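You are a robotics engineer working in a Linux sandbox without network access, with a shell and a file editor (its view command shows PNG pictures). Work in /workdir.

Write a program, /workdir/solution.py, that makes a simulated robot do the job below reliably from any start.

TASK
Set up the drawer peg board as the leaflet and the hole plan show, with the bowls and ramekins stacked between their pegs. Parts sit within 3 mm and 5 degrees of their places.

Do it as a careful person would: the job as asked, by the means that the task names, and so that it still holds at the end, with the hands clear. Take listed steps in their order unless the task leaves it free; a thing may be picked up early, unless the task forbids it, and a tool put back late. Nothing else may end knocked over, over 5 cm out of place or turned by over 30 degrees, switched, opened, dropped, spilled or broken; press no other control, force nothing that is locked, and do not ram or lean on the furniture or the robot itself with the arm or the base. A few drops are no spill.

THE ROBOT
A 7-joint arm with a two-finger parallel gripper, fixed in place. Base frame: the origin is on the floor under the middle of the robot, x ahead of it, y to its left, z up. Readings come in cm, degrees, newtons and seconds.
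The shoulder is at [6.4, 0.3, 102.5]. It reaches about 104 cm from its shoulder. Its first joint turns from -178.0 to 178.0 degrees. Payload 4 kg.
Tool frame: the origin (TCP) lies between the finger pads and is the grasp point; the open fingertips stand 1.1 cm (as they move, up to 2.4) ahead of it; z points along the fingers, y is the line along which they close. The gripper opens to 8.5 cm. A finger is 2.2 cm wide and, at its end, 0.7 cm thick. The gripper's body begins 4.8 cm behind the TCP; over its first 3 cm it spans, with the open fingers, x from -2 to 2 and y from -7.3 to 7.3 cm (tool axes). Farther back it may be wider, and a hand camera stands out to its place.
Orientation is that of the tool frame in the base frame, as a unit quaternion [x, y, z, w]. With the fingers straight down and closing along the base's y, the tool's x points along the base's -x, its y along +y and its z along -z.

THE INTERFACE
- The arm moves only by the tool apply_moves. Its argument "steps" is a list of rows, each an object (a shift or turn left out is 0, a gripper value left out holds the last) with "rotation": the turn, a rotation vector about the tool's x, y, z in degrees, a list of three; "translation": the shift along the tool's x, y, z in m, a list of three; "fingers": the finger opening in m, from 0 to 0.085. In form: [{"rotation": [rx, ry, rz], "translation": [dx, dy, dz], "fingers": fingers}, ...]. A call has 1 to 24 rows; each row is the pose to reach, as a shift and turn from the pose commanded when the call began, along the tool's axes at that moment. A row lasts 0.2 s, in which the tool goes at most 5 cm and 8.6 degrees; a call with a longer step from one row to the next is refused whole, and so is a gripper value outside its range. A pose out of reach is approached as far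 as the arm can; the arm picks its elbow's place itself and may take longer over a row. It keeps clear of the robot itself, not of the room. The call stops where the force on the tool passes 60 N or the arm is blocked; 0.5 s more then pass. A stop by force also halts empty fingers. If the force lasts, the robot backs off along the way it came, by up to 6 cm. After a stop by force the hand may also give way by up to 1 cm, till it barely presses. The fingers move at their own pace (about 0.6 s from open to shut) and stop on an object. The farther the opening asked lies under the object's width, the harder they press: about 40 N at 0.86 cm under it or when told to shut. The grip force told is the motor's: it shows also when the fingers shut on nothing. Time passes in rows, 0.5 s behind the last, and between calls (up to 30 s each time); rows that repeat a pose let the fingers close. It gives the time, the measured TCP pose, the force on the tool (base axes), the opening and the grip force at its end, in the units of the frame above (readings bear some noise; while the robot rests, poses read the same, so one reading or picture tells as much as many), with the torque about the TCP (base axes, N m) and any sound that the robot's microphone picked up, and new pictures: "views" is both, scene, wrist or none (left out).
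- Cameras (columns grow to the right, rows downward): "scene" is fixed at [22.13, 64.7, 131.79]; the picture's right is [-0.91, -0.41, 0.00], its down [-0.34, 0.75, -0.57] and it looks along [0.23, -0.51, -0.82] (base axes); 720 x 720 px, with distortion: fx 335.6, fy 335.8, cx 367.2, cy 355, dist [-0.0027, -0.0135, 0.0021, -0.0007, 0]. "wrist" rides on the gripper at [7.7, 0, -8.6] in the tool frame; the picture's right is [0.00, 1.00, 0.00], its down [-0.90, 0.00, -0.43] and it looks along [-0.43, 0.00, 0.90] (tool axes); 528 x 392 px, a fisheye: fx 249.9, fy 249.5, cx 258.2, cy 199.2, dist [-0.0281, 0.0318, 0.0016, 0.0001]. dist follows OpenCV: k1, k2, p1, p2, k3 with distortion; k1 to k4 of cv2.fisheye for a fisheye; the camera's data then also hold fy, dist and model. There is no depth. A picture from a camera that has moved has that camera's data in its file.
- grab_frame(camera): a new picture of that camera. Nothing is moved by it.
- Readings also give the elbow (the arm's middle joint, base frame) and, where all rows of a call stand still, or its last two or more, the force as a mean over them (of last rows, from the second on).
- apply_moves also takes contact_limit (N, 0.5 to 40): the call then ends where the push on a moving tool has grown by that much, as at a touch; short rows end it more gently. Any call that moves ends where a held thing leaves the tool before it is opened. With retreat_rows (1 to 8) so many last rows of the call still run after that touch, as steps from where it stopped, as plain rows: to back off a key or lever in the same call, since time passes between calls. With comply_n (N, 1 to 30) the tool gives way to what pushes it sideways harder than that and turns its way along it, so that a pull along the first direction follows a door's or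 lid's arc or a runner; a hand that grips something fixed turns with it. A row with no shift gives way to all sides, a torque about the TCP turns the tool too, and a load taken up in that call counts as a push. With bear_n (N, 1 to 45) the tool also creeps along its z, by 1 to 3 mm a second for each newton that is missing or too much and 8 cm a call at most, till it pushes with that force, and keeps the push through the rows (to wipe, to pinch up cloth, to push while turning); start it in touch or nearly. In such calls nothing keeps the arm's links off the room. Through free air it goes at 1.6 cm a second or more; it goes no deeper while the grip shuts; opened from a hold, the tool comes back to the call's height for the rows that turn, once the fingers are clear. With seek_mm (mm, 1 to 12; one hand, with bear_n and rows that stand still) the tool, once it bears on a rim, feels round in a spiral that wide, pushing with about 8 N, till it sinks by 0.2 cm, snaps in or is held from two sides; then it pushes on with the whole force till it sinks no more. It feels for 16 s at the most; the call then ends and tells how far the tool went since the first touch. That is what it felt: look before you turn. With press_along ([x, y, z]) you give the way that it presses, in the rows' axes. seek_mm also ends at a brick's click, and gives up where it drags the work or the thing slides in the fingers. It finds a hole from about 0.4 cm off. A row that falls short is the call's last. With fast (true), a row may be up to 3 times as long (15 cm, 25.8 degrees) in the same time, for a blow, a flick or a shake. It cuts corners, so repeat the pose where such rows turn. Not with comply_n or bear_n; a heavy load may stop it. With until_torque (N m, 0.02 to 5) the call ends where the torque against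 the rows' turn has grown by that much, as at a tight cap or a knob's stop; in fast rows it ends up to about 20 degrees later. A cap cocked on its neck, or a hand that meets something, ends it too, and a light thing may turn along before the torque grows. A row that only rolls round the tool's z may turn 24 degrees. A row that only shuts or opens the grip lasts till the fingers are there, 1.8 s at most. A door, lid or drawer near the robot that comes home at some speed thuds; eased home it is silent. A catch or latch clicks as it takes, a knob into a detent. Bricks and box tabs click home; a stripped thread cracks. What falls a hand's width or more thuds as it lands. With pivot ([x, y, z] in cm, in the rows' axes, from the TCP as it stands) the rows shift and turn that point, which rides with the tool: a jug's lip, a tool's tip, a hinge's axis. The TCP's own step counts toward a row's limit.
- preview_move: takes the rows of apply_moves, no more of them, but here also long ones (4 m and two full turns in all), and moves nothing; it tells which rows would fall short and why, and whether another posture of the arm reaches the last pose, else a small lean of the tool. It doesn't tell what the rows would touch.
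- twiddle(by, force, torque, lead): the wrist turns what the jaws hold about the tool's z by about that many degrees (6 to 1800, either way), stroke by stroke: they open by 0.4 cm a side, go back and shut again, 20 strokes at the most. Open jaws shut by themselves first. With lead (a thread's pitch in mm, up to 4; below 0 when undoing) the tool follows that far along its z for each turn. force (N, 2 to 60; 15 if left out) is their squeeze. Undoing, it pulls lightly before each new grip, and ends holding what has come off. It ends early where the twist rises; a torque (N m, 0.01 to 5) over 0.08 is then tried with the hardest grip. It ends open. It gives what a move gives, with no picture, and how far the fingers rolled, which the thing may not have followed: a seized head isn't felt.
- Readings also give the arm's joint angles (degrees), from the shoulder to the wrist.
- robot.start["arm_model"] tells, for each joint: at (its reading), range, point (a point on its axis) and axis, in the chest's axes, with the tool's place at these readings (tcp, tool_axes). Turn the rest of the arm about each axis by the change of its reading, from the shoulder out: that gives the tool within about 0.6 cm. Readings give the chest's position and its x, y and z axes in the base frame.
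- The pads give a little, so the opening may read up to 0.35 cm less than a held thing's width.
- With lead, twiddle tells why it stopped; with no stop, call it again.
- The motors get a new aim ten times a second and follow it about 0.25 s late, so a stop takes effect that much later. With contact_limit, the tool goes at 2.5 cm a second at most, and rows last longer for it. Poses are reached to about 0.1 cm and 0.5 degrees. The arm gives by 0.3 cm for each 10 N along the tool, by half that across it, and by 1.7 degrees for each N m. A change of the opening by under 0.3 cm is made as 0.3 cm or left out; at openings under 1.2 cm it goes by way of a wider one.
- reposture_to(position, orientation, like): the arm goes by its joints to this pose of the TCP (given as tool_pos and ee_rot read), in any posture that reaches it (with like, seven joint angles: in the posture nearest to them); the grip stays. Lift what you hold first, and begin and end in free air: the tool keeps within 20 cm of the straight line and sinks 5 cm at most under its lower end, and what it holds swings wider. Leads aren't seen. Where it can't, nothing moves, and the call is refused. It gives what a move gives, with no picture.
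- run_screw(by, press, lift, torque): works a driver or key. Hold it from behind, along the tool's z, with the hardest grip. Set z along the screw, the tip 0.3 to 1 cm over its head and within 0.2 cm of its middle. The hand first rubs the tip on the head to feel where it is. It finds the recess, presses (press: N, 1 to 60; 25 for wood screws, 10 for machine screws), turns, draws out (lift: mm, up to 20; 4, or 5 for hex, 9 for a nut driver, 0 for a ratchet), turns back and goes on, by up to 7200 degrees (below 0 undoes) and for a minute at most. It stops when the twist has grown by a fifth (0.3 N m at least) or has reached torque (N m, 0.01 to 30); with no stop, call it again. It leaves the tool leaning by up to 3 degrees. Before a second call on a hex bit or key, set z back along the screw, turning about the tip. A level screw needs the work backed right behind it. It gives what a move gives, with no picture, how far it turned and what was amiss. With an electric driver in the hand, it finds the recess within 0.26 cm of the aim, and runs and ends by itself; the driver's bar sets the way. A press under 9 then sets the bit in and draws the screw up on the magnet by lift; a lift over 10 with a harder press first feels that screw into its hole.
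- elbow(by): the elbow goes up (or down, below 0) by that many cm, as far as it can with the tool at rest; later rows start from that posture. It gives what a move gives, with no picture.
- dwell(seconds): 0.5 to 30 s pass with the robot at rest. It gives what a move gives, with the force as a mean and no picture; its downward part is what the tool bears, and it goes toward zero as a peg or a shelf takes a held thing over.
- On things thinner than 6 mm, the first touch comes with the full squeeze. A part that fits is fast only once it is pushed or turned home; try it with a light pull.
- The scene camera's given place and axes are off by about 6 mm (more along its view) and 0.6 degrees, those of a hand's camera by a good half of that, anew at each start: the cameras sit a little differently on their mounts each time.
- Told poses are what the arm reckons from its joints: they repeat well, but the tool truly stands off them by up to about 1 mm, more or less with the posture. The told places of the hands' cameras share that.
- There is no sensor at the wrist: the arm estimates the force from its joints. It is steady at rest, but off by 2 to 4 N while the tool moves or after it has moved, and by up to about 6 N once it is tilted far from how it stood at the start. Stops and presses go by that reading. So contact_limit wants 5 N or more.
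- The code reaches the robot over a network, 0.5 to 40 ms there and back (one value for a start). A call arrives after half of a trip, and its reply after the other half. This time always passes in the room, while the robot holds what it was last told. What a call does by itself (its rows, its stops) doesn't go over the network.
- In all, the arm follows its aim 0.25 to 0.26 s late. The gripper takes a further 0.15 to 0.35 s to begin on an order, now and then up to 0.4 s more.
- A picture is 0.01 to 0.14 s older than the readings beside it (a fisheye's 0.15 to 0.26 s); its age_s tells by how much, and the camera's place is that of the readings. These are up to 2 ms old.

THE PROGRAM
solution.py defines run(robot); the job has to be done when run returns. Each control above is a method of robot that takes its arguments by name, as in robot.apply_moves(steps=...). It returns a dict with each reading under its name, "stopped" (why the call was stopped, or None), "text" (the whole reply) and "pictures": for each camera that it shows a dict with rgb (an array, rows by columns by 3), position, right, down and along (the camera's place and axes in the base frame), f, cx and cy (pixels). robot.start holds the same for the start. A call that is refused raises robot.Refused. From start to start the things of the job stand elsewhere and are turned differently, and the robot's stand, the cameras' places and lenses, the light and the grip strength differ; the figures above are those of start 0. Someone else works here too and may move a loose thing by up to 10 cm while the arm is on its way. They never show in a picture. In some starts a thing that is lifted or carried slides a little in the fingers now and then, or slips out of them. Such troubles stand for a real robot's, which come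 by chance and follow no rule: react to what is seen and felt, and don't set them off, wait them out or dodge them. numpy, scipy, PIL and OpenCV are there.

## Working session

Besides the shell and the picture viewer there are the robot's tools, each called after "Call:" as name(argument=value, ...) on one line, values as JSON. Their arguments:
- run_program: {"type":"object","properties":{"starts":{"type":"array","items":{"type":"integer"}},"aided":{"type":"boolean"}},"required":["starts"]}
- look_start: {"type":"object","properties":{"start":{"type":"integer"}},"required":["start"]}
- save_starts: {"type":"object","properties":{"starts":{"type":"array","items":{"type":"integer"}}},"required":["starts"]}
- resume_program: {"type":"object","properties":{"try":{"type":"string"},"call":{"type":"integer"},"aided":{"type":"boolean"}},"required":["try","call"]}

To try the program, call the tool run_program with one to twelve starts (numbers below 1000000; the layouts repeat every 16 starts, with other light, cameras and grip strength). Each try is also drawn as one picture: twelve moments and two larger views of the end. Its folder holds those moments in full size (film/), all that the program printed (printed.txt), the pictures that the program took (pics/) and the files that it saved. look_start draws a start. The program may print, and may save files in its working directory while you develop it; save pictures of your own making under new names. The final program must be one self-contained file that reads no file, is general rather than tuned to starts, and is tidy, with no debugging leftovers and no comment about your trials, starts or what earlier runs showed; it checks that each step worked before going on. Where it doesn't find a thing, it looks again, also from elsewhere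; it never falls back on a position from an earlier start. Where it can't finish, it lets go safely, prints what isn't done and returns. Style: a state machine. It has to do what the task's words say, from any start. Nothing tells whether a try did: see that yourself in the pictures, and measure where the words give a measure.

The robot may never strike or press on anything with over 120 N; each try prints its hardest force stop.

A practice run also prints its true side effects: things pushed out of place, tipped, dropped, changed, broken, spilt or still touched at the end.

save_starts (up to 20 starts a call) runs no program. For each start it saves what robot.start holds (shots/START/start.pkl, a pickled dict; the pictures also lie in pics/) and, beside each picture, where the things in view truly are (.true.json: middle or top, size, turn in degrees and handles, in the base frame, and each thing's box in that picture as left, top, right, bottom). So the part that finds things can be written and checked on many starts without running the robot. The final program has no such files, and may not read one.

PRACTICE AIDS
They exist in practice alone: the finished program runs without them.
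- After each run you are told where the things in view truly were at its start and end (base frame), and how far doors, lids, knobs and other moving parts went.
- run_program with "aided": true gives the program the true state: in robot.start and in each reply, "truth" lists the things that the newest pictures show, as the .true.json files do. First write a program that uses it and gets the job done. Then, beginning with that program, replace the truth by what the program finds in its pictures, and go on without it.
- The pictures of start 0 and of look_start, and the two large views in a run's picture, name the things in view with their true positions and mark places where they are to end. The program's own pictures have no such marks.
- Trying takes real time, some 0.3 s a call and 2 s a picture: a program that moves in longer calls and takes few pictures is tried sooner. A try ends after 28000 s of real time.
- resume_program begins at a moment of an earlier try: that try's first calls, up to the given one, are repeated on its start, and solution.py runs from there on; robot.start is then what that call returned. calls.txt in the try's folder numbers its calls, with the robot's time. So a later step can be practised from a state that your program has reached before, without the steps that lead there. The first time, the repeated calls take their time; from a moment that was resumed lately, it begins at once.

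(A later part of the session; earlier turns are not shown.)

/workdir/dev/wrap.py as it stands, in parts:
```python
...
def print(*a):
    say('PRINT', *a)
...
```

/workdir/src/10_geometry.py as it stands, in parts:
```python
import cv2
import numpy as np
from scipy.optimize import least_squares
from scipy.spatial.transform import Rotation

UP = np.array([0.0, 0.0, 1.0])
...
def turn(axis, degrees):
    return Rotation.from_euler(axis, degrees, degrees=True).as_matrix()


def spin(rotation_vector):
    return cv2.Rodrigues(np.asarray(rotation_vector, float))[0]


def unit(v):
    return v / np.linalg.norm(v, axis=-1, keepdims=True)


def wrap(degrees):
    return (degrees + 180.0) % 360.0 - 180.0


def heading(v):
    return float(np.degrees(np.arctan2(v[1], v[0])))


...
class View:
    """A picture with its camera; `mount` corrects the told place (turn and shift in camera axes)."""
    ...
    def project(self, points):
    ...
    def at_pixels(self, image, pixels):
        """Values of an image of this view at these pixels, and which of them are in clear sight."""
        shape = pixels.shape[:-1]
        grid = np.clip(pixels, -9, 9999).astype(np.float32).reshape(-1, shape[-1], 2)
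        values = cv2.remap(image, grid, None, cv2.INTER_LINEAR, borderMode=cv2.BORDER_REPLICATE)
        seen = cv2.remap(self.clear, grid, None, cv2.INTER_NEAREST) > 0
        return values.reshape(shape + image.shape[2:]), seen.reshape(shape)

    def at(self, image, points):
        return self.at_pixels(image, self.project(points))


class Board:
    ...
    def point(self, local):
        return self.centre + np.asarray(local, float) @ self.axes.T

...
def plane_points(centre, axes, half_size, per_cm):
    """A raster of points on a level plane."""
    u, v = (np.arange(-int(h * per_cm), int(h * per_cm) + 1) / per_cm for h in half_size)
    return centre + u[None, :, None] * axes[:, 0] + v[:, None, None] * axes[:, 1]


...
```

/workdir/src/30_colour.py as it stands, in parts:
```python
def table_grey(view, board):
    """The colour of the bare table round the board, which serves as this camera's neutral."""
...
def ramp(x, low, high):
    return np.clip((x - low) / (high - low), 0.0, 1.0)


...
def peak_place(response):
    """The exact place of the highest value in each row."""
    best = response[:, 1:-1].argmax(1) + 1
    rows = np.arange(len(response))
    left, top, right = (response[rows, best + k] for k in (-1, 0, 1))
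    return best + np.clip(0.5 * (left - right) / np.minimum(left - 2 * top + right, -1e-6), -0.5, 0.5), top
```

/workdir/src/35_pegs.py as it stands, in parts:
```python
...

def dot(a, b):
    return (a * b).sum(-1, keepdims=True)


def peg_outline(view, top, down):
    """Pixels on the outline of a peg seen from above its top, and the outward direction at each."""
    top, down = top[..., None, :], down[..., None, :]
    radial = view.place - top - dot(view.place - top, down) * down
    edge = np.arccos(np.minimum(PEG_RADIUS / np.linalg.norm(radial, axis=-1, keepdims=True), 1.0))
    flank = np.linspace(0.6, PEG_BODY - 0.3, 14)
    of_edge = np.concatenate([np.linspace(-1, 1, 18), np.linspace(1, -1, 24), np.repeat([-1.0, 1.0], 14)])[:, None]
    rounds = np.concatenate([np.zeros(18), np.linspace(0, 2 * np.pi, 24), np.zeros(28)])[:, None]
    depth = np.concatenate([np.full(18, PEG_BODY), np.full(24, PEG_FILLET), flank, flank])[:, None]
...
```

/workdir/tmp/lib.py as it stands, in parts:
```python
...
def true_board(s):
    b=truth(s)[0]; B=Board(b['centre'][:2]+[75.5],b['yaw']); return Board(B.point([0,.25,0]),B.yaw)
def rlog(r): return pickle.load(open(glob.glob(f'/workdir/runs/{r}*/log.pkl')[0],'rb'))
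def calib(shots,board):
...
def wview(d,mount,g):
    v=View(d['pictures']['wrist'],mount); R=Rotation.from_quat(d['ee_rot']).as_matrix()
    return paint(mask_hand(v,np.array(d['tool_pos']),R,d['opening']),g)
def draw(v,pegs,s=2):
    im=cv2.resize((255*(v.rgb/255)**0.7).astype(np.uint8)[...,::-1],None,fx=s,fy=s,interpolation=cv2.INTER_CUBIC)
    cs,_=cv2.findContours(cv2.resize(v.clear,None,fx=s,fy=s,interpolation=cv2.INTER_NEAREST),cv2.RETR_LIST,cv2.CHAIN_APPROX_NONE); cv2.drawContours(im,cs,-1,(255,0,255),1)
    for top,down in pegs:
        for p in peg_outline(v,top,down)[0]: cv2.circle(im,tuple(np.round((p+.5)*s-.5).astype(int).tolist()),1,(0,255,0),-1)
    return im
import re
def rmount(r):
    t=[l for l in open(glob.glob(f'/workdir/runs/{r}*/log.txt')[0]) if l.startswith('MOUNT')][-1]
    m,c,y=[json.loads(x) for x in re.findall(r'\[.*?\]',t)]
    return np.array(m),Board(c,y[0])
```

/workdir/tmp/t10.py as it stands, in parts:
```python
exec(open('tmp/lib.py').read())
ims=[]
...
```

View /workdir/tmp/z.png

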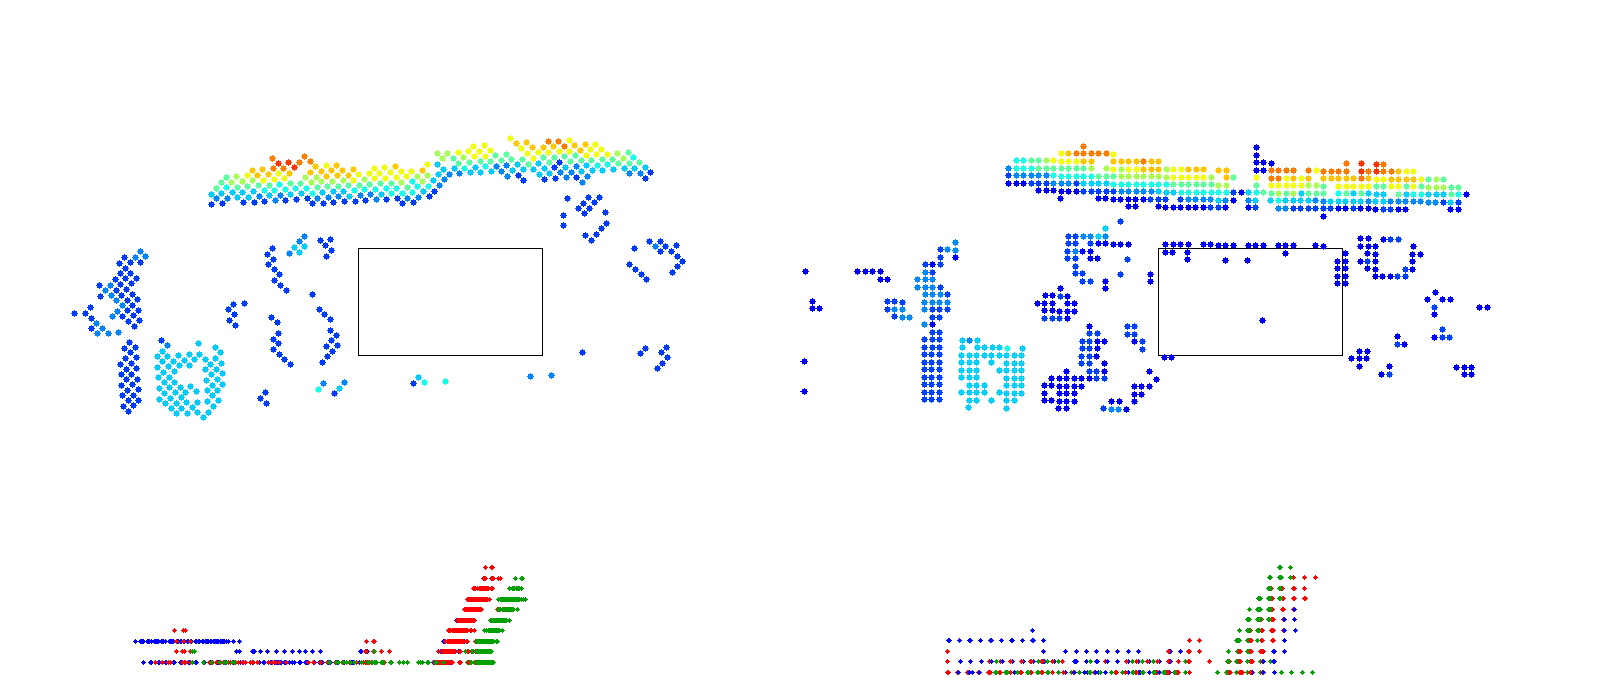

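```bash
cd /workdir; mkdir -p old; cp src/*.py old/; rm src/35_pegs.py src/40_dishes.py
cat > src/35_parts.py <<'EOF'


class Kind(NamedTuple):
    """The shape of one kind of part. `height` runs from foot to rim; a stack grows by `step` a part."""
    name: str
    radius: float
    foot_radius: float
    height: float
    lip: float
    step: float = 0.0


PEG = Kind("peg", 0.98, 0.98, 8.0, 0.35)
BLUE = Kind("blue bowl", 5.91, 2.9, 5.0, 0.2, 1.1)
TEAL = Kind("teal bowl", 4.41, 2.2, 3.85, 0.2, 1.1)
RAMEKIN = Kind("ramekin", 2.7, 2.6, 3.22, 0.15, 2.62)
PIN = 1.0


class Part:
    """A peg or a dish, by the middle of its top and the way its top faces."""

    def __init__(self, kind, top, up=UP):
        self.kind, self.top, self.up = kind, np.array(top, float), np.array(up, float)
        self.shares = np.zeros((1, 1))

    @property
    def foot(self):
        return self.top - self.kind.height * self.up

    @property
    def middle(self):
        return (self.top + self.foot) / 2

    @property
    def lean(self):
        return float(np.degrees(np.arccos(np.clip(self.up[2], -1, 1))))

    @property
    def share(self):
        """How much of the outline fitted, in the view where it fitted best."""
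        return float(self.shares.mean(1).max())

    def inverted(self):
        return Part(self.kind, self.foot, -self.up)

    def within(self, position, axes):
        """The part in the frame of a tool at this pose."""
        return Part(self.kind, (self.top - position) @ axes, self.up @ axes)

    def carried(self, position, axes):
        """The part, given in the tool's frame, when the tool is at this pose."""
        return Part(self.kind, position + axes @ self.top, axes @ self.up)

    def distance(self, points):
        """How far these points are from the part, taken as solid."""
        kind = self.kind
        below = (self.top - points) @ self.up
        aside = np.linalg.norm(points - self.top + below[..., None] * self.up, axis=-1)
        flare = (kind.radius - kind.foot_radius) / kind.height
        wall = (aside - kind.radius + flare * np.clip(below, 0, kind.height)) / np.hypot(1, flare)
        end = np.maximum(-below - (0.0 if kind is PEG else kind.lip), below - kind.height)
        return np.where((wall > 0) & (end > 0), np.hypot(wall, end), np.maximum(wall, end))

    def surface(self):
        """Points spread over the part's outside."""
        depths = np.linspace(0, 1, 7)[:, None, None]
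        radii = self.kind.radius + depths * (self.kind.foot_radius - self.kind.radius)
        spokes = circle(self.up, 10 if self.kind is PEG else 30)
        return (self.top - depths * self.kind.height * self.up + radii * spokes).reshape(-1, 3)


def peg_outline(view, top, up):
    """Pixels on a peg's outline (foot, top, flanks) and the outward direction at each, for any number of pegs."""
    top, up = top[..., None, :], up[..., None, :]
    flank, arc = np.linspace(0.6, PEG.height - 0.3, 11), np.linspace(-1, 1, 22)
    end = np.repeat([-1.0, 1.0, 0.0], 22)[:, None]
    sweep = np.concatenate([arc, arc, np.repeat([-1.0, 1.0], 11)])[:, None]
    depth = np.concatenate([np.repeat([PEG.height, PEG.lip], 22), flank, flank])[:, None]
    fillet = PEG.lip * (end > 0)
    radial = view.place - top - dot(view.place - top, up) * up
    graze = np.arccos(np.minimum(PEG.radius / np.linalg.norm(radial, axis=-1, keepdims=True), 1.0))
    beyond = end * (dot(view.place - top, up) + depth)
    angle = np.where(beyond > 0, np.pi - (np.pi - graze) * sweep, graze * sweep)
    spoke = np.cos(angle) * unit(radial) + np.sin(angle) * np.cross(up, unit(radial))
    core = top - depth * up + (PEG.radius - fillet) * spoke
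    ahead = dot(view.place - core, spoke)
    tangent = np.arccos(fillet / np.maximum(np.hypot(ahead, beyond), 0.5))
    slope = np.abs(end) * (np.arctan2(beyond, ahead) + np.where(beyond > 0, -tangent, tangent))
    normal = np.cos(slope) * spoke + end * np.sin(slope) * up
    pixels = view.project(core + fillet * normal)
    return pixels, unit(view.project(core + (fillet + 0.05) * normal) - pixels)


def rim_outline(view, part):
    """Pixels on a bowl's outer edge, or on the crest of a ramekin's rim, and the outward direction at each."""
    kind, spokes = part.kind, circle(part.up, 90)
    core = part.top + (kind.radius - kind.lip) * spokes
    normal = unit(np.cross(np.cross(part.up, spokes), core - view.place))
    normal *= np.sign(dot(normal, spokes))
    edge = core + (0.0 if kind is RAMEKIN else kind.lip) * normal
    pixels = view.project(edge)
    return pixels, unit(view.project(edge + 0.05 * normal) - pixels)


def outline(view, part):
    return peg_outline(view, part.top, part.up) if part.kind is PEG else rim_outline(view, part)


def peg_clearness(view, top, up):
    """How clearly the outline shows, from 0 to 1, for each of many supposed pegs."""
    pixels, outward = peg_outline(view, top, up)
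    inside, seen = view.at_pixels(view.tone, pixels - 1.5 * outward)
    outside, also_seen = view.at_pixels(view.tone, pixels + 1.5 * outward)
    seen = (seen & also_seen).reshape(*seen.shape[:-1], 3, -1)
    step = np.tanh(np.abs(outside - inside).mean(-1) / 0.2).reshape(seen.shape)
    return ((step * seen).sum(-1) / np.maximum(seen.sum(-1), 8)).mean(-1)


def outline_edges(view, part, search):
    """The best edge within `search` cm of each outline point: pixel, outward direction, weight, and if in sight."""
    pixels, outward = outline(view, part)
    scale = view.focal[0] / np.linalg.norm(part.middle - view.place)
    reach = int(3 * max(1.7, search * scale))
    margin = max(5, int(0.9 * scale)) if part.kind is RAMEKIN else 5
    line = pixels[:, None] + outward[:, None] * (np.arange(-reach - margin, reach + margin + 1) / 3)[:, None]

    def shifted(values, by):
        return values[:, margin + by:margin + by + 2 * reach + 1]

    mask, seen = view.at_pixels(view.mask[part.kind.name], line)
    if part.kind is PEG:
        colours, _ = view.at_pixels(view.even, line)
        response = np.linalg.norm(shifted(colours, -3) - shifted(colours, 3), axis=2) / 3
    else:
        strength, _ = view.at_pixels(view.strength[part.kind.name], line)
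        if part.kind is RAMEKIN:
            strength = cv2.GaussianBlur(strength, (0, 0), sigmaX=0.18 * scale, sigmaY=0.01)
            sides = np.maximum(shifted(strength, -margin), shifted(strength, margin))
            response = (shifted(strength, 0) - sides) * shifted(mask, 0)
        else:
            response = (shifted(strength, -2) - shifted(strength, 2)) * shifted(mask, -5) * (1.2 - shifted(mask, 5))
    seen = shifted(seen, -3) & shifted(seen, 3)
    place, height = peak_place(response * seen)
    inner = (place > 1.1) & (place < 2 * reach - 1.1)
    return pixels + outward * ((place - reach) / 3)[:, None], outward, inner * ramp(height, 2.0, 8.0), seen[:, reach]


def fit_part(views, part, spread, axes=np.eye(3), pivot=None, search=None):
    """Fits a part's outline in these views.

    `spread` tells how far it may have moved: three shifts along `axes` and three turns about them at `pivot`.
    """
    spread = np.array(spread, float)
    free = np.flatnonzero(spread)
    pivot = part.middle if pivot is None else pivot
    search = search or (0.3 if part.kind is PEG else 1.0)

    def moved(x):
        change = np.zeros(6)
        change[free] = x * spread[free]
        rotation = spin(axes @ np.radians(change[3:]))
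        return Part(part.kind, pivot + rotation @ (part.top - pivot) + axes @ change[:3], rotation @ part.up)

    def gaps(x):
        guess = moved(x)
        return np.array([dot(outline(view, guess)[0] - e[0], e[1])[:, 0] for view, e in zip(views, edges)])

    def misfit(x):
        scaled = gaps(x) / softness
        return np.append(weights * softness * np.sign(scaled) * np.sqrt(np.log1p(scaled ** 2)), 0.5 * x)

    x = np.zeros(len(free))
    for narrowing, softness in ((1.0, 2.0), (0.5, 0.8), (0.25, 0.5)):
        edges = [outline_edges(view, moved(x), search * narrowing) for view in views]
        weights = np.array([e[2] for e in edges])
        x = least_squares(misfit, x, max_nfev=25).x
    fitted = moved(x)
    sections = (len(views), 3 if part.kind is PEG else 1, -1)
    seen = np.array([e[3] for e in edges]).reshape(sections)
    fits = ((np.abs(gaps(x)) < 1.0) & (weights > 0.25)).reshape(sections) & seen
    fitted.shares = fits.sum(2) / np.maximum(seen.sum(2), 0.4 * seen.shape[2])
    return fitted
EOF
cat > src/40_find.py <<'EOF'


LEVEL, ANY_WAY = (1.0, 1.0, 0, 0, 0, 0), (1.0, 1.0, 1.0, 12, 12, 12)


def standing_pegs(view, centre, axes, half_size):
    """Upright pegs whose tops show within a level rectangle round `centre`."""
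    points = plane_points(centre, axes, half_size, 3)
    brown = np.mean([view.at(view.mask[PEG.name] * view.clear, points - depth * UP)[0] for depth in range(8)], axis=0)
    likely = brown > 0.45
    score = np.zeros(brown.shape, np.float32)
    if likely.any():
        score[likely] = peg_clearness(view, points[likely], UP) * brown[likely] ** 0.5
    pegs = [fit_part([view], Part(PEG, top), LEVEL) for top in points[peaks(score, 13, 0.45)]]
    return [peg for peg in pegs if peg.share > 0.6]


def upright_dishes(view, kind, centre, axes, half_size):
    """Dishes whose rims show within a level rectangle round `centre`."""
    points = plane_points(centre, axes, np.add(half_size, kind.radius), 4)
    mask, seen = view.at(view.mask[kind.name], points)
    seen = seen.astype(np.float32)

    def mean_over(inner, outer):
        reach = np.hypot(*(np.indices((2 * int(4 * outer) + 3,) * 2) - int(4 * outer) - 1)) / 4
        ring = ((reach >= inner) & (reach <= outer)).astype(np.float32)
        total, share = (cv2.filter2D(image, -1, ring / ring.sum(), borderType=cv2.BORDER_CONSTANT)
                        for image in (mask * seen, seen))
        return total / np.maximum(share, 0.55)

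    score = mean_over(kind.radius - 0.8, kind.radius - 0.15) - mean_over(kind.radius + 0.25, kind.radius + 1.0)
    return [fit_part([view], Part(kind, top), LEVEL) for top in points[peaks(score, 15, 0.35)]]


def settle_lying(views, middle, direction):
    """The lying peg that best fits these views near this middle and heading; its ends may be swapped."""
    along, aside, lift, swing, slope = (a.ravel() for a in np.meshgrid(
        np.arange(-1.5, 1.6, 0.3), np.arange(-0.6, 0.7, 0.3), (-0.75, 0, 0.75), np.radians(np.arange(-8, 9, 4)),
        (-0.2, 0, 0.2)))
    axes = turn("z", direction)
    ups = unit(np.column_stack([np.cos(swing), np.sin(swing), slope])) @ axes.T
    tops = middle + np.column_stack([along, aside, lift]) @ axes.T + ups * PEG.height / 2
    best = sum(peg_clearness(view, tops, ups) for view in views).argmax()
    return fit_part(views, Part(PEG, tops[best], ups[best]), ANY_WAY, search=0.5)


def brown_bars(view, centre, axes, half_size):
    """Middles and headings of brown patches, level with `centre`, that have a lying peg's size."""
    points = plane_points(centre, axes, half_size, 3)
    mask, seen = view.at(view.mask[PEG.name], points)
    x, y = np.meshgrid(*[np.arange(-18, 19) / 3] * 2)
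    angles, scores = np.arange(0, 180, 10), []
    for angle in np.radians(angles):
        along, aside = np.abs(x * np.cos(angle) + y * np.sin(angle)), np.abs(y * np.cos(angle) - x * np.sin(angle))
        body = (along < 3.9) & (aside < 0.9)
        border = (along < 5.4) & (aside < 2.0) & ((along > 4.5) | (aside > 1.4))
        scores.append(cv2.filter2D(mask * seen, -1, body / body.sum() - 0.7 * border / border.sum()))
    found = peaks(np.max(scores, axis=0), 9, 0.35)
    return list(zip(points[found], angles[np.argmax(scores, axis=0)[found]] + heading(axes[:, 0])))


def pin_contrast(view, peg):
    """How much the place of the pin stands out from the ground on both sides of it."""
    aside = unit(np.cross(peg.up, view.place - peg.foot))
    points = peg.foot - np.linspace(0.35, 0.8, 4)[:, None, None] * peg.up + np.linspace(-0.9, 0.9, 13)[:, None] * aside
    tone, seen = view.at(view.tone, points)
    contrast = np.minimum(*(np.abs(tone[:, 4:9] - tone[:, [side]]).mean((1, 2)) for side in (0, -1)))
    return float(contrast.mean()) if seen.all() else np.nan
EOF
python3 - <<'EOF'
import re
p='src/10_geometry.py'; s=open(p).read()
s=s.replace("import cv2\nimport numpy as np\n","from enum import Enum, auto\nfrom typing import NamedTuple\n\nimport cv2\nimport numpy as np\n")
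s=s.replace("from scipy.spatial.transform","from scipy.spatial import Delaunay, cKDTree\nfrom scipy.spatial.transform")
s=s.replace("def wrap(degrees):",'''def dot(a, b):
    return (a * b).sum(-1, keepdims=True)


def circle(normal, count):
    """Unit vectors all round, square to the normal."""
    a = unit(np.cross(normal, [0.6, 0.8, 0.0] if abs(normal[2]) > 0.3 else UP))
    angle = np.arange(count) * 2 * np.pi / count
    return np.outer(np.cos(angle), a) + np.outer(np.sin(angle), np.cross(normal, a))


def wrap(degrees):''')
open(p,'w').write(s)
p='src/30_colour.py'; s=open(p).read()
s=s.replace('"blue":','"blue bowl":').replace('"teal":','"teal bowl":')
s=re.sub(r'        "paper".*\n','',s)
s+='''

def peaks(score, span, least):
    """Where an image is the highest within a square of this span, and above `least`."""
    return (score >= cv2.dilate(score, np.ones((span, span), np.uint8))) & (score > least)
'''
open(p,'w').write(s)
p='tmp/lib.py'; s=open(p).read()
s=s[:s.index('def draw')]+s[s.index('import re'):]+'''
def draw(v,parts,s=2):
    im=cv2.resize((255*(v.rgb/255)**0.7).astype(np.uint8)[...,::-1],None,fx=s,fy=s,interpolation=cv2.INTER_CUBIC)
    cs,_=cv2.findContours(cv2.resize(v.clear,None,fx=s,fy=s,interpolation=cv2.INTER_NEAREST),cv2.RETR_LIST,cv2.CHAIN_APPROX_NONE); cv2.drawContours(im,cs,-1,(255,0,255),1)
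    for part in parts:
        for p in outline(v,part)[0]: cv2.circle(im,tuple(np.round((p+.5)*s-.5).astype(int).tolist()),1,(0,255,0),-1)
    return im
def crop(v,parts,pt,r=60,s=3):
    im=cv2.copyMakeBorder(draw(v,parts,s),r*s,r*s,r*s,r*s,cv2.BORDER_CONSTANT); x,y=np.clip(np.round(v.project(pt)).astype(int),0,[527,391])*s
    return im[y:y+2*r*s,x:x+2*r*s].copy()
def grid(ims,cols,f='tmp/z.png'):
    ims=list(ims)
    while len(ims)%cols: ims.append(ims[0]*0)
    cv2.imwrite(f,np.vstack([np.hstack(ims[i:i+cols]) for i in range(0,len(ims),cols)]))
def oldcal(r):
    L=rlog(r); s=int(r.split('start')[1]); pics=[d['pictures']['wrist'] for t,d in L if t=='cal' and d.get('pictures')]
    m,B=calib(pics,true_board(s)); return L,m,B,table_grey(View(pics[0],m),B)
def pose(d): return np.array(d['tool_pos']),Rotation.from_quat(d['ee_rot']).as_matrix()
'''
open(p,'w').write(s)
EOF
cat > tmp/t11.py <<'EOF'
exec(open('tmp/lib.py').read())
ims=[]
def one(L,m,B,g,idx):
    vs=[wview(L[i][1],m,g) for i in idx]
    t0=time.time()
    bars=brown_bars(vs[0],B.point([0,0,0.25]),B.axes,(45,28))
    for mid,a in bars:
        p=settle_lying(vs,mid,a)
        if p.shares.mean(1).min()>0.5:
            q=fit_part(vs,p.inverted(),ANY_WAY); p=fit_part(vs,p,ANY_WAY)
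            print(idx,len(bars),'mid',p.middle,'lean',round(p.lean),p.shares.mean(0),q.shares.mean(0),'pin',np.array([[pin_contrast(v,x) for v in vs] for x in (p,q)]).ravel(), round(time.time()-t0,1))
            ims.append(crop(vs[0],[p],p.middle,60,2))
    print('   truth',[t['centre'] for t in L[idx[0]][1].get('truth',[]) if t['name']=='drawer peg' and t['centre'][2]<78])
L=rlog('010_start5'); m,B=rmount('010_start5'); g=table_grey(View(L[3][1]['pictures']['wrist'],m),B)
one(L,m,B,g,[86,87])
for r,ii in (('008_start0',(110,155,167,176)),('008_start12',(41,106,163,182)),('008_start7',(29,39,48))):
    L,m,B,g=oldcal(r)
    for i in ii: one(L,m,B,g,[i])
grid(ims,7)
EOF
python3 tmp/t11.py
```

```text
[86, 87] 15 mid [32.85 19.81 75.63] lean 81 [0.81 0.98 0.49] [0.95 0.75 0.46] pin [0.25  nan 0.76 0.25] 2.5
[86, 87] 15 mid [36.18 32.36 76.61] lean 89 [0.41 0.93 0.98] [1.   0.52 0.95] pin [0.04 0.11 0.35 0.26] 4.7
[86, 87] 15 mid [38.35 70.35 76.55] lean 103 [0.86 0.32 0.75] [0.2  0.86 0.76] pin [ nan 0.1  0.31  nan] 6.2
   truth [[36.3, 32.8, 76.5]]
cal [-0.42  0.12 -0.03] [-0.04 -0.11  0.16 -0.03  0.    0.   -0.16] 0.1365138978480872 [44, 33, 42, 33, 44]
[110] 14 mid [34.79 19.08 76.74] lean 107 [0.46 1.   0.64] [1.   0.28 0.68] pin [ nan 0.88] 0.3
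[110] 14 mid [35.3  19.38 77.35] lean 111 [0.11 1.   0.64] [1.   0.31 0.68] pin [nan 0.9] 0.8
[110] 14 mid [37.02 14.82 75.9 ] lean 116 [0.92 1.   1.  ] [1.   0.85 1.  ] pin [ nan 0.29] 1.2
[110] 14 mid [40.11 37.86 77.17] lean 108 [1.   0.68 0.79] [0.73 1.   0.74] pin [nan 0.7] 1.7
[110] 14 mid [33.14 49.31 76.68] lean 114 [0.41 0.41 0.86] [0.5  0.5  0.86] pin [0.1 0.6] 1.9
[110] 14 mid [52.09 26.24 76.2 ] lean 82 [1.   0.59 1.  ] [0.64 1.   1.  ] pin [nan 0.4] 2.2
[110] 14 mid [43.73 37.91 75.2 ] lean 74 [0.5  0.86 0.32] [0.91 0.59 0.27] pin [0.25 0.49] 2.4
[110] 14 mid [40.36 54.41 77.3 ] lean 115 [0.86 0.27 0.86] [0.36 0.86 0.86] pin [0.15 0.38] 2.7
[110] 14 mid [46.71 43.03 75.89] lean 95 [0.77 1.   0.36] [0.77 0.68 0.32] pin [0.23 0.56] 3.0
[110] 14 mid [41.22 53.69 77.05] lean 104 [0.5  1.   0.86] [1.   0.45 1.  ] pin [0.1  0.49] 3.3
[110] 14 mid [49.04 38.95 75.66] lean 78 [0.82 0.95 0.32] [0.77 0.82 0.41] pin [0.11 0.97] 3.6
[110] 14 mid [41.28 53.64 77.11] lean 104 [0.5  1.   0.86] [1.  0.5 1. ] pin [0.1  0.52] 3.9
   truth [[53.0, 26.7, 76.5]]
[155] 12 mid [32.86 48.52 76.27] lean 100 [0.23 1.   0.77] [1.   0.23 0.77] pin [0.04 1.02] 0.5
[155] 12 mid [51.38 25.73 76.06] lean 79 [1.   0.65 1.  ] [0.59 1.   1.  ] pin [0.15  nan] 0.9
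[155] 12 mid [46.23 42.15 76.22] lean 104 [0.9  1.   0.76] [1.   0.8  0.78] pin [ nan 0.69] 1.2
[155] 12 mid [41.22 52.88 77.77] lean 115 [0.59 1.   0.91] [1.   0.55 0.95] pin [0.09 0.51] 1.5
[155] 12 mid [40.86 53.07 76.68] lean 95 [0.18 1.   0.86] [1.   0.18 0.91] pin [0.07 1.05] 1.8
[155] 12 mid [48.5  38.1  75.31] lean 83 [0. 1. 1.] [1. 0. 1.] pin [nan 1.5] 2.0
[155] 12 mid [49.46 42.23 74.66] lean 81 [0.71 0.91 0.23] [0.64 0.69 0.27] pin [0.28 0.47] 2.3
[155] 12 mid [55.63 43.22 75.6 ] lean 85 [0.73 0.86 0.36] [0.82 0.73 0.27] pin [0.19 0.74] 2.6
[155] 12 mid [62.29 35.26 77.59] lean 70 [0.73 0.5  0.41] [0.55 0.77 0.45] pin [0.25 0.2 ] 2.9
[155] 12 mid [59.59 60.09 76.37] lean 110 [0.9  0.55 0.7 ] [0.55 1.   0.75] pin [ nan 0.25] 3.2
   truth [[53.0, 26.7, 76.5]]
[167] 16 mid [20.71 36.42 76.93] lean 96 [0.27 1.   1.  ] [1.   0.25 1.  ] pin [ nan 1.11] 0.3
[167] 16 mid [48.43  6.11 77.01] lean 100 [0.95 1.   0.55] [0.91 0.86 0.59] pin [0.18 0.42] 0.6
[167] 16 mid [44.57  8.58 75.42] lean 93 [0.23 1.   0.72] [1.   0.45 0.72] pin [ nan 0.82] 0.8
[167] 16 mid [48.29  5.52 75.47] lean 84 [0.5  1.   0.64] [1.   0.59 0.59] pin [0.09 0.85] 1.2
[167] 16 mid [33.29 50.95 76.55] lean 117 [0.91 0.27 0.77] [0.36 0.82 0.77] pin [0.18 0.42] 1.7
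[167] 16 mid [40.33 39.23 76.21] lean 95 [0.86 1.   0.45] [0.82 0.82 0.5 ] pin [0.29 0.67] 2.1
[167] 16 mid [34.08 50.23 76.37] lean 105 [0.59 1.   0.86] [1.   0.59 0.95] pin [0.18 0.48] 2.4
[167] 16 mid [52.59 26.54 76.7 ] lean 82 [1.   0.41 1.  ] [0.77 1.   1.  ] pin [0.13 0.28] 2.7
[167] 16 mid [41.72 54.77 76.41] lean 101 [0.94 1.   0.91] [1.   0.89 0.86] pin [ nan 0.57] 2.9
[167] 16 mid [41.86 54.54 76.62] lean 100 [1.   1.   0.91] [1.   0.89 0.86] pin [ nan 0.58] 3.1
[167] 16 mid [49.17 42.64 79.6 ] lean 67 [0.77 0.77 0.77] [0.77 0.77 0.77] pin [0.09 0.17] 3.4
[167] 16 mid [50.33 40.73 75.37] lean 73 [0.45 0.86 0.64] [0.95 0.55 0.64] pin [0.09 0.58] 3.8
[167] 16 mid [58.9  43.61 78.93] lean 107 [0.77 0.77 0.41] [0.77 0.82 0.41] pin [0.98 0.1 ] 4.6
   truth [[53.0, 26.7, 76.5]]
[176] 15 mid [21.47 36.2  77.02] lean 89 [0. 1. 1.] [1. 0. 1.] pin [nan nan] 0.3
[176] 15 mid [48.12  5.23 75.98] lean 102 [0.7  1.   0.67] [1.   0.6  0.72] pin [nan 0.5] 0.7
[176] 15 mid [33.65 50.61 76.57] lean 119 [0.59 0.36 0.82] [0.55 0.59 0.77] pin [0.24 0.43] 1.5
[176] 15 mid [51.29 23.81 77.01] lean 89 [0.86 0.55 0.45] [0.36 0.91 0.45] pin [0.21 0.86] 2.1
[176] 15 mid [34.06 50.22 76.13] lean 97 [0.27 1.   1.  ] [1.   0.27 1.  ] pin [0.22 0.83] 2.4
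[176] 15 mid [39.82 39.33 75.46] lean 92 [0.64 1.   0.59] [1.   0.64 0.59] pin [0.06 0.86] 2.9
[176] 15 mid [52.41 26.78 76.8 ] lean 95 [0.59 0.95 0.95] [0.91 0.73 1.  ] pin [0.11 0.23] 3.3
[176] 15 mid [41.94 54.2  76.96] lean 100 [0.   1.   0.86] [1.  0.  0.8] pin [ nan 0.77] 3.8
[176] 15 mid [49.25 42.73 80.32] lean 69 [0.64 0.77 0.64] [0.82 0.64 0.64] pin [0.02 0.13] 4.1
[176] 15 mid [50.26 41.12 75.63] lean 89 [0.73 1.   0.5 ] [0.77 0.73 0.41] pin [0.31 0.56] 4.9
[176] 15 mid [48.66 43.68 79.57] lean 106 [0.82 0.55 0.45] [0.59 0.82 0.41] pin [0.15 0.32] 5.2
[176] 15 mid [58.55 46.38 74.19] lean 105 [1.   0.38 0.55] [0.44 0.95 0.59] pin [0.66 0.13] 5.7
   truth [[52.8, 27.0, 76.5]]
cal [-0.36 -0.03  0.03] [ 0.22 -0.26  0.03  0.04 -0.02 -0.   -0.25] 0.13247406375812032 [41, 33, 42, 34, 45]
[41] 11 mid [25.58 10.72 75.16] lean 91 [0.92 0.77 0.15] [0.73 0.71 0.15] pin [ nan 0.23] 0.3
[41] 11 mid [29.62 12.66 76.41] lean 110 [0.34 1.   0.64] [1.   0.45 0.73] pin [ nan 0.38] 0.9
[41] 11 mid [30.6  17.93 77.48] lean 106 [0.23 1.   0.77] [1.   0.18 0.73] pin [0.05 0.6 ] 1.2
[41] 11 mid [30.21 13.03 76.96] lean 111 [0.11 1.   0.73] [1.   0.45 0.77] pin [ nan 0.45] 1.4
[41] 11 mid [39.23 28.66 75.19] lean 86 [0.45 0.8  0.67] [0.68 0.34 0.73] pin [nan nan] 1.9
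[41] 11 mid [69.72 15.58 74.09] lean 95 [0.41 1.   0.95] [1.   0.5  0.95] pin [0.44 0.32] 2.6
[41] 11 mid [71.34 20.21 74.94] lean 86 [0.95 0.45 0.32] [0.41 0.95 0.23] pin [0.03 0.06] 3.0
[41] 11 mid [71.68 23.02 74.16] lean 102 [0.5  0.73 0.55] [0.68 0.45 0.64] pin [0.16 0.15] 3.3
[41] 11 mid [73.18 20.72 78.33] lean 86 [0.82 0.   0.58] [0.   0.77 0.63] pin [0.29  nan] 3.8
   truth [[39.8, 28.7, 76.1], [69.0, 17.0, 75.0]]
[106] 19 mid [22.4   5.18 74.79] lean 86 [0.7  0.68 0.48] [0.68 0.7  0.45] pin [0.03 0.06] 0.5
[106] 19 mid [25.51 -3.26 75.66] lean 99 [0.91 0.31 1.  ] [0.31 0.8  0.91] pin [nan nan] 0.9
[106] 19 mid [27.95 -2.85 74.98] lean 111 [0.5 1.  1. ] [1.  0.4 1. ] pin [nan nan] 1.3
[106] 19 mid [30.07  6.64 76.92] lean 106 [0.45 0.91 1.  ] [0.91 0.45 1.  ] pin [nan nan] 1.6
[106] 19 mid [29.98 -2.52 76.8 ] lean 112 [0.78 1.   0.91] [1.  0.8 1. ] pin [nan nan] 1.9
[106] 19 mid [29.37  1.88 76.38] lean 112 [0.68 1.   0.59] [1.   0.77 0.64] pin [0.39 0.28] 2.3
[106] 19 mid [38.62 28.87 74.87] lean 82 [0.5  0.82 0.73] [0.82 0.5  0.77] pin [0.98 0.82] 3.0
[106] 19 mid [40.99 17.16 75.74] lean 94 [0.73 1.   0.59] [1.   0.77 0.64] pin [0.1  1.24] 3.4
[106] 19 mid [46.3   1.45 76.55] lean 86 [0.45 0.73 1.  ] [0.68 0.55 1.  ] pin [0.09 0.54] 4.0
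[106] 19 mid [50.06 17.78 75.83] lean 92 [0.77 1.   0.41] [0.82 0.82 0.41] pin [0.25 0.79] 4.4
[106] 19 mid [49.53 13.27 75.11] lean 78 [0.77 1.   0.32] [1.   0.82 0.41] pin [0.15 1.27] 4.8
[106] 19 mid [61.   -2.92 76.32] lean 63 [0.14 0.95 0.55] [0.91 0.09 0.55] pin [0.05 0.04] 5.1
   truth [[39.8, 28.7, 76.1], [69.0, 17.0, 75.0], [47.2, 1.5, 76.5]]
[163] 11 mid [ 31.17 -16.66  78.6 ] lean 82 [1.   0.41 0.79] [0.41 1.   0.79] pin [ nan 0.66] 0.5
[163] 11 mid [ 30.73 -17.04  75.77] lean 101 [0.68 1.   0.59] [1.   0.68 0.59] pin [0.37 0.59] 0.7
[163] 11 mid [38.95 28.83 75.01] lean 86 [0.59 0.68 0.68] [0.55 0.55 0.64] pin [0.65 0.32] 1.1
[163] 11 mid [42.86 17.68 77.09] lean 102 [0.82 0.95 0.64] [0.68 0.73 0.64] pin [0.16 0.5 ] 1.4
[163] 11 mid [46.99  1.19 78.49] lean 66 [1.   0.41 0.73] [0.55 1.   0.73] pin [0.41 0.44] 1.9
[163] 11 mid [51.97 16.31 79.97] lean 68 [0.68 0.73 0.5 ] [0.82 0.68 0.64] pin [0.07 0.2 ] 2.2
[163] 11 mid [51.95 14.28 75.37] lean 83 [0.73 0.95 0.32] [0.73 0.68 0.5 ] pin [0.22 0.63] 2.5
[163] 11 mid [61.22 13.1  76.18] lean 105 [0.73 0.11 0.93] [0.   0.77 0.8 ] pin [0.57  nan] 2.8
   truth [[39.8, 28.7, 76.1], [69.0, 17.0, 75.0], [47.2, 1.5, 76.5]]
[182] 13 mid [38.91 28.59 75.18] lean 83 [0.59 0.68 0.68] [0.59 0.64 0.64] pin [0.55 0.4 ] 0.3
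[182] 13 mid [41.83 17.18 76.91] lean 103 [0.77 0.91 0.41] [0.68 0.68 0.41] pin [0.36 0.9 ] 0.9
[182] 13 mid [46.63  2.22 75.63] lean 93 [1.   0.45 0.27] [0.5  0.86 0.18] pin [0.29 0.3 ] 1.3
[182] 13 mid [46.45  0.9  76.11] lean 84 [0.95 0.68 0.59] [0.73 0.9  0.68] pin [0.24 0.52] 1.6
[182] 13 mid [51.34 16.65 77.97] lean 76 [0.73 0.68 0.36] [0.68 0.64 0.32] pin [0.08 0.37] 1.9
[182] 13 mid [51.42 11.78 78.6 ] lean 59 [0.95 0.55 0.41] [0.59 0.86 0.41] pin [0.13 0.49] 2.2
   truth [[39.8, 28.7, 76.1], [69.0, 17.0, 75.0], [47.2, 0.9, 76.5]]
cal [ 0.02  0.35 -0.16] [ 0.06 -0.12 -0.08  0.11  0.1  -0.   -0.04] 0.1818246556563309 [43, 32, 41, 34, 45]
[29] 5 mid [ 8.5  53.71 75.98] lean 99 [0.55 1.   0.64] [1.   0.55 0.59] pin [0.12 1.15] 0.3
[29] 5 mid [18.94 42.97 75.17] lean 103 [0.89 1.   1.  ] [1.   0.95 1.  ] pin [0.4 nan] 0.5
[29] 5 mid [23.15 41.48 76.9 ] lean 97 [0.59 1.   0.64] [1.   0.68 0.64] pin [0.1  0.68] 0.7
[29] 5 mid [13.7  51.92 75.19] lean 87 [0.23 0.5  0.75] [0.41 0.45 0.76] pin [ nan 0.09] 1.0
[29] 5 mid [26.92 67.05 75.93] lean 85 [0.36 0.77 0.45] [0.73 0.14 0.5 ] pin [0.6  0.28] 1.5
   truth [[26.0, 67.0, 75.0]]
[39] 12 mid [20.23 37.34 74.93] lean 74 [0.   1.   0.57] [1.   0.   0.57] pin [nan nan] 0.4
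[39] 12 mid [22.72 41.88 77.02] lean 95 [0.   1.   0.74] [1.   0.   0.67] pin [ nan 1.15] 0.9
[39] 12 mid [25.63 37.57 75.19] lean 85 [0. 1. 1.] [1.   0.34 1.  ] pin [nan nan] 1.3
[39] 12 mid [26.16 67.15 75.04] lean 75 [1.   0.73 0.86] [0.59 1.   0.77] pin [0.52 0.35] 2.2
[39] 12 mid [46.97 79.15 76.92] lean 81 [0.55 0.95 0.41] [0.64 0.55 0.39] pin [ nan 0.04] 2.8
[39] 12 mid [57.95 70.71 74.9 ] lean 86 [0.68 0.5  0.27] [0.5  0.68 0.41] pin [0.11 0.13] 3.0
[39] 12 mid [57.78 74.9  75.29] lean 66 [0.91 0.6  0.32] [0.75 0.91 0.41] pin [0.02  nan] 3.4
[39] 12 mid [57.3  77.08 74.93] lean 93 [0.73 0.64 0.32] [0.5  0.68 0.23] pin [0.23 0.29] 3.6
[39] 12 mid [61.6  70.66 76.21] lean 95 [0.86 0.59 0.64] [0.59 0.82 0.68] pin [0.23 0.16] 3.9
   truth [[26.0, 67.0, 75.0]]
[48] 5 mid [26.9  67.26 76.88] lean 72 [0.55 0.68 0.55] [0.68 0.45 0.64] pin [0.52 0.63] 0.5
[48] 5 mid [34.98 64.44 77.41] lean 87 [1.   0.55 0.27] [0.64 0.91 0.27] pin [0.38 0.11] 1.0
[48] 5 mid [59.45 71.1  75.14] lean 77 [0.41 0.89 0.45] [0.89 0.45 0.36] pin [0.95  nan] 1.8
   truth [[26.0, 67.0, 75.0]]
```

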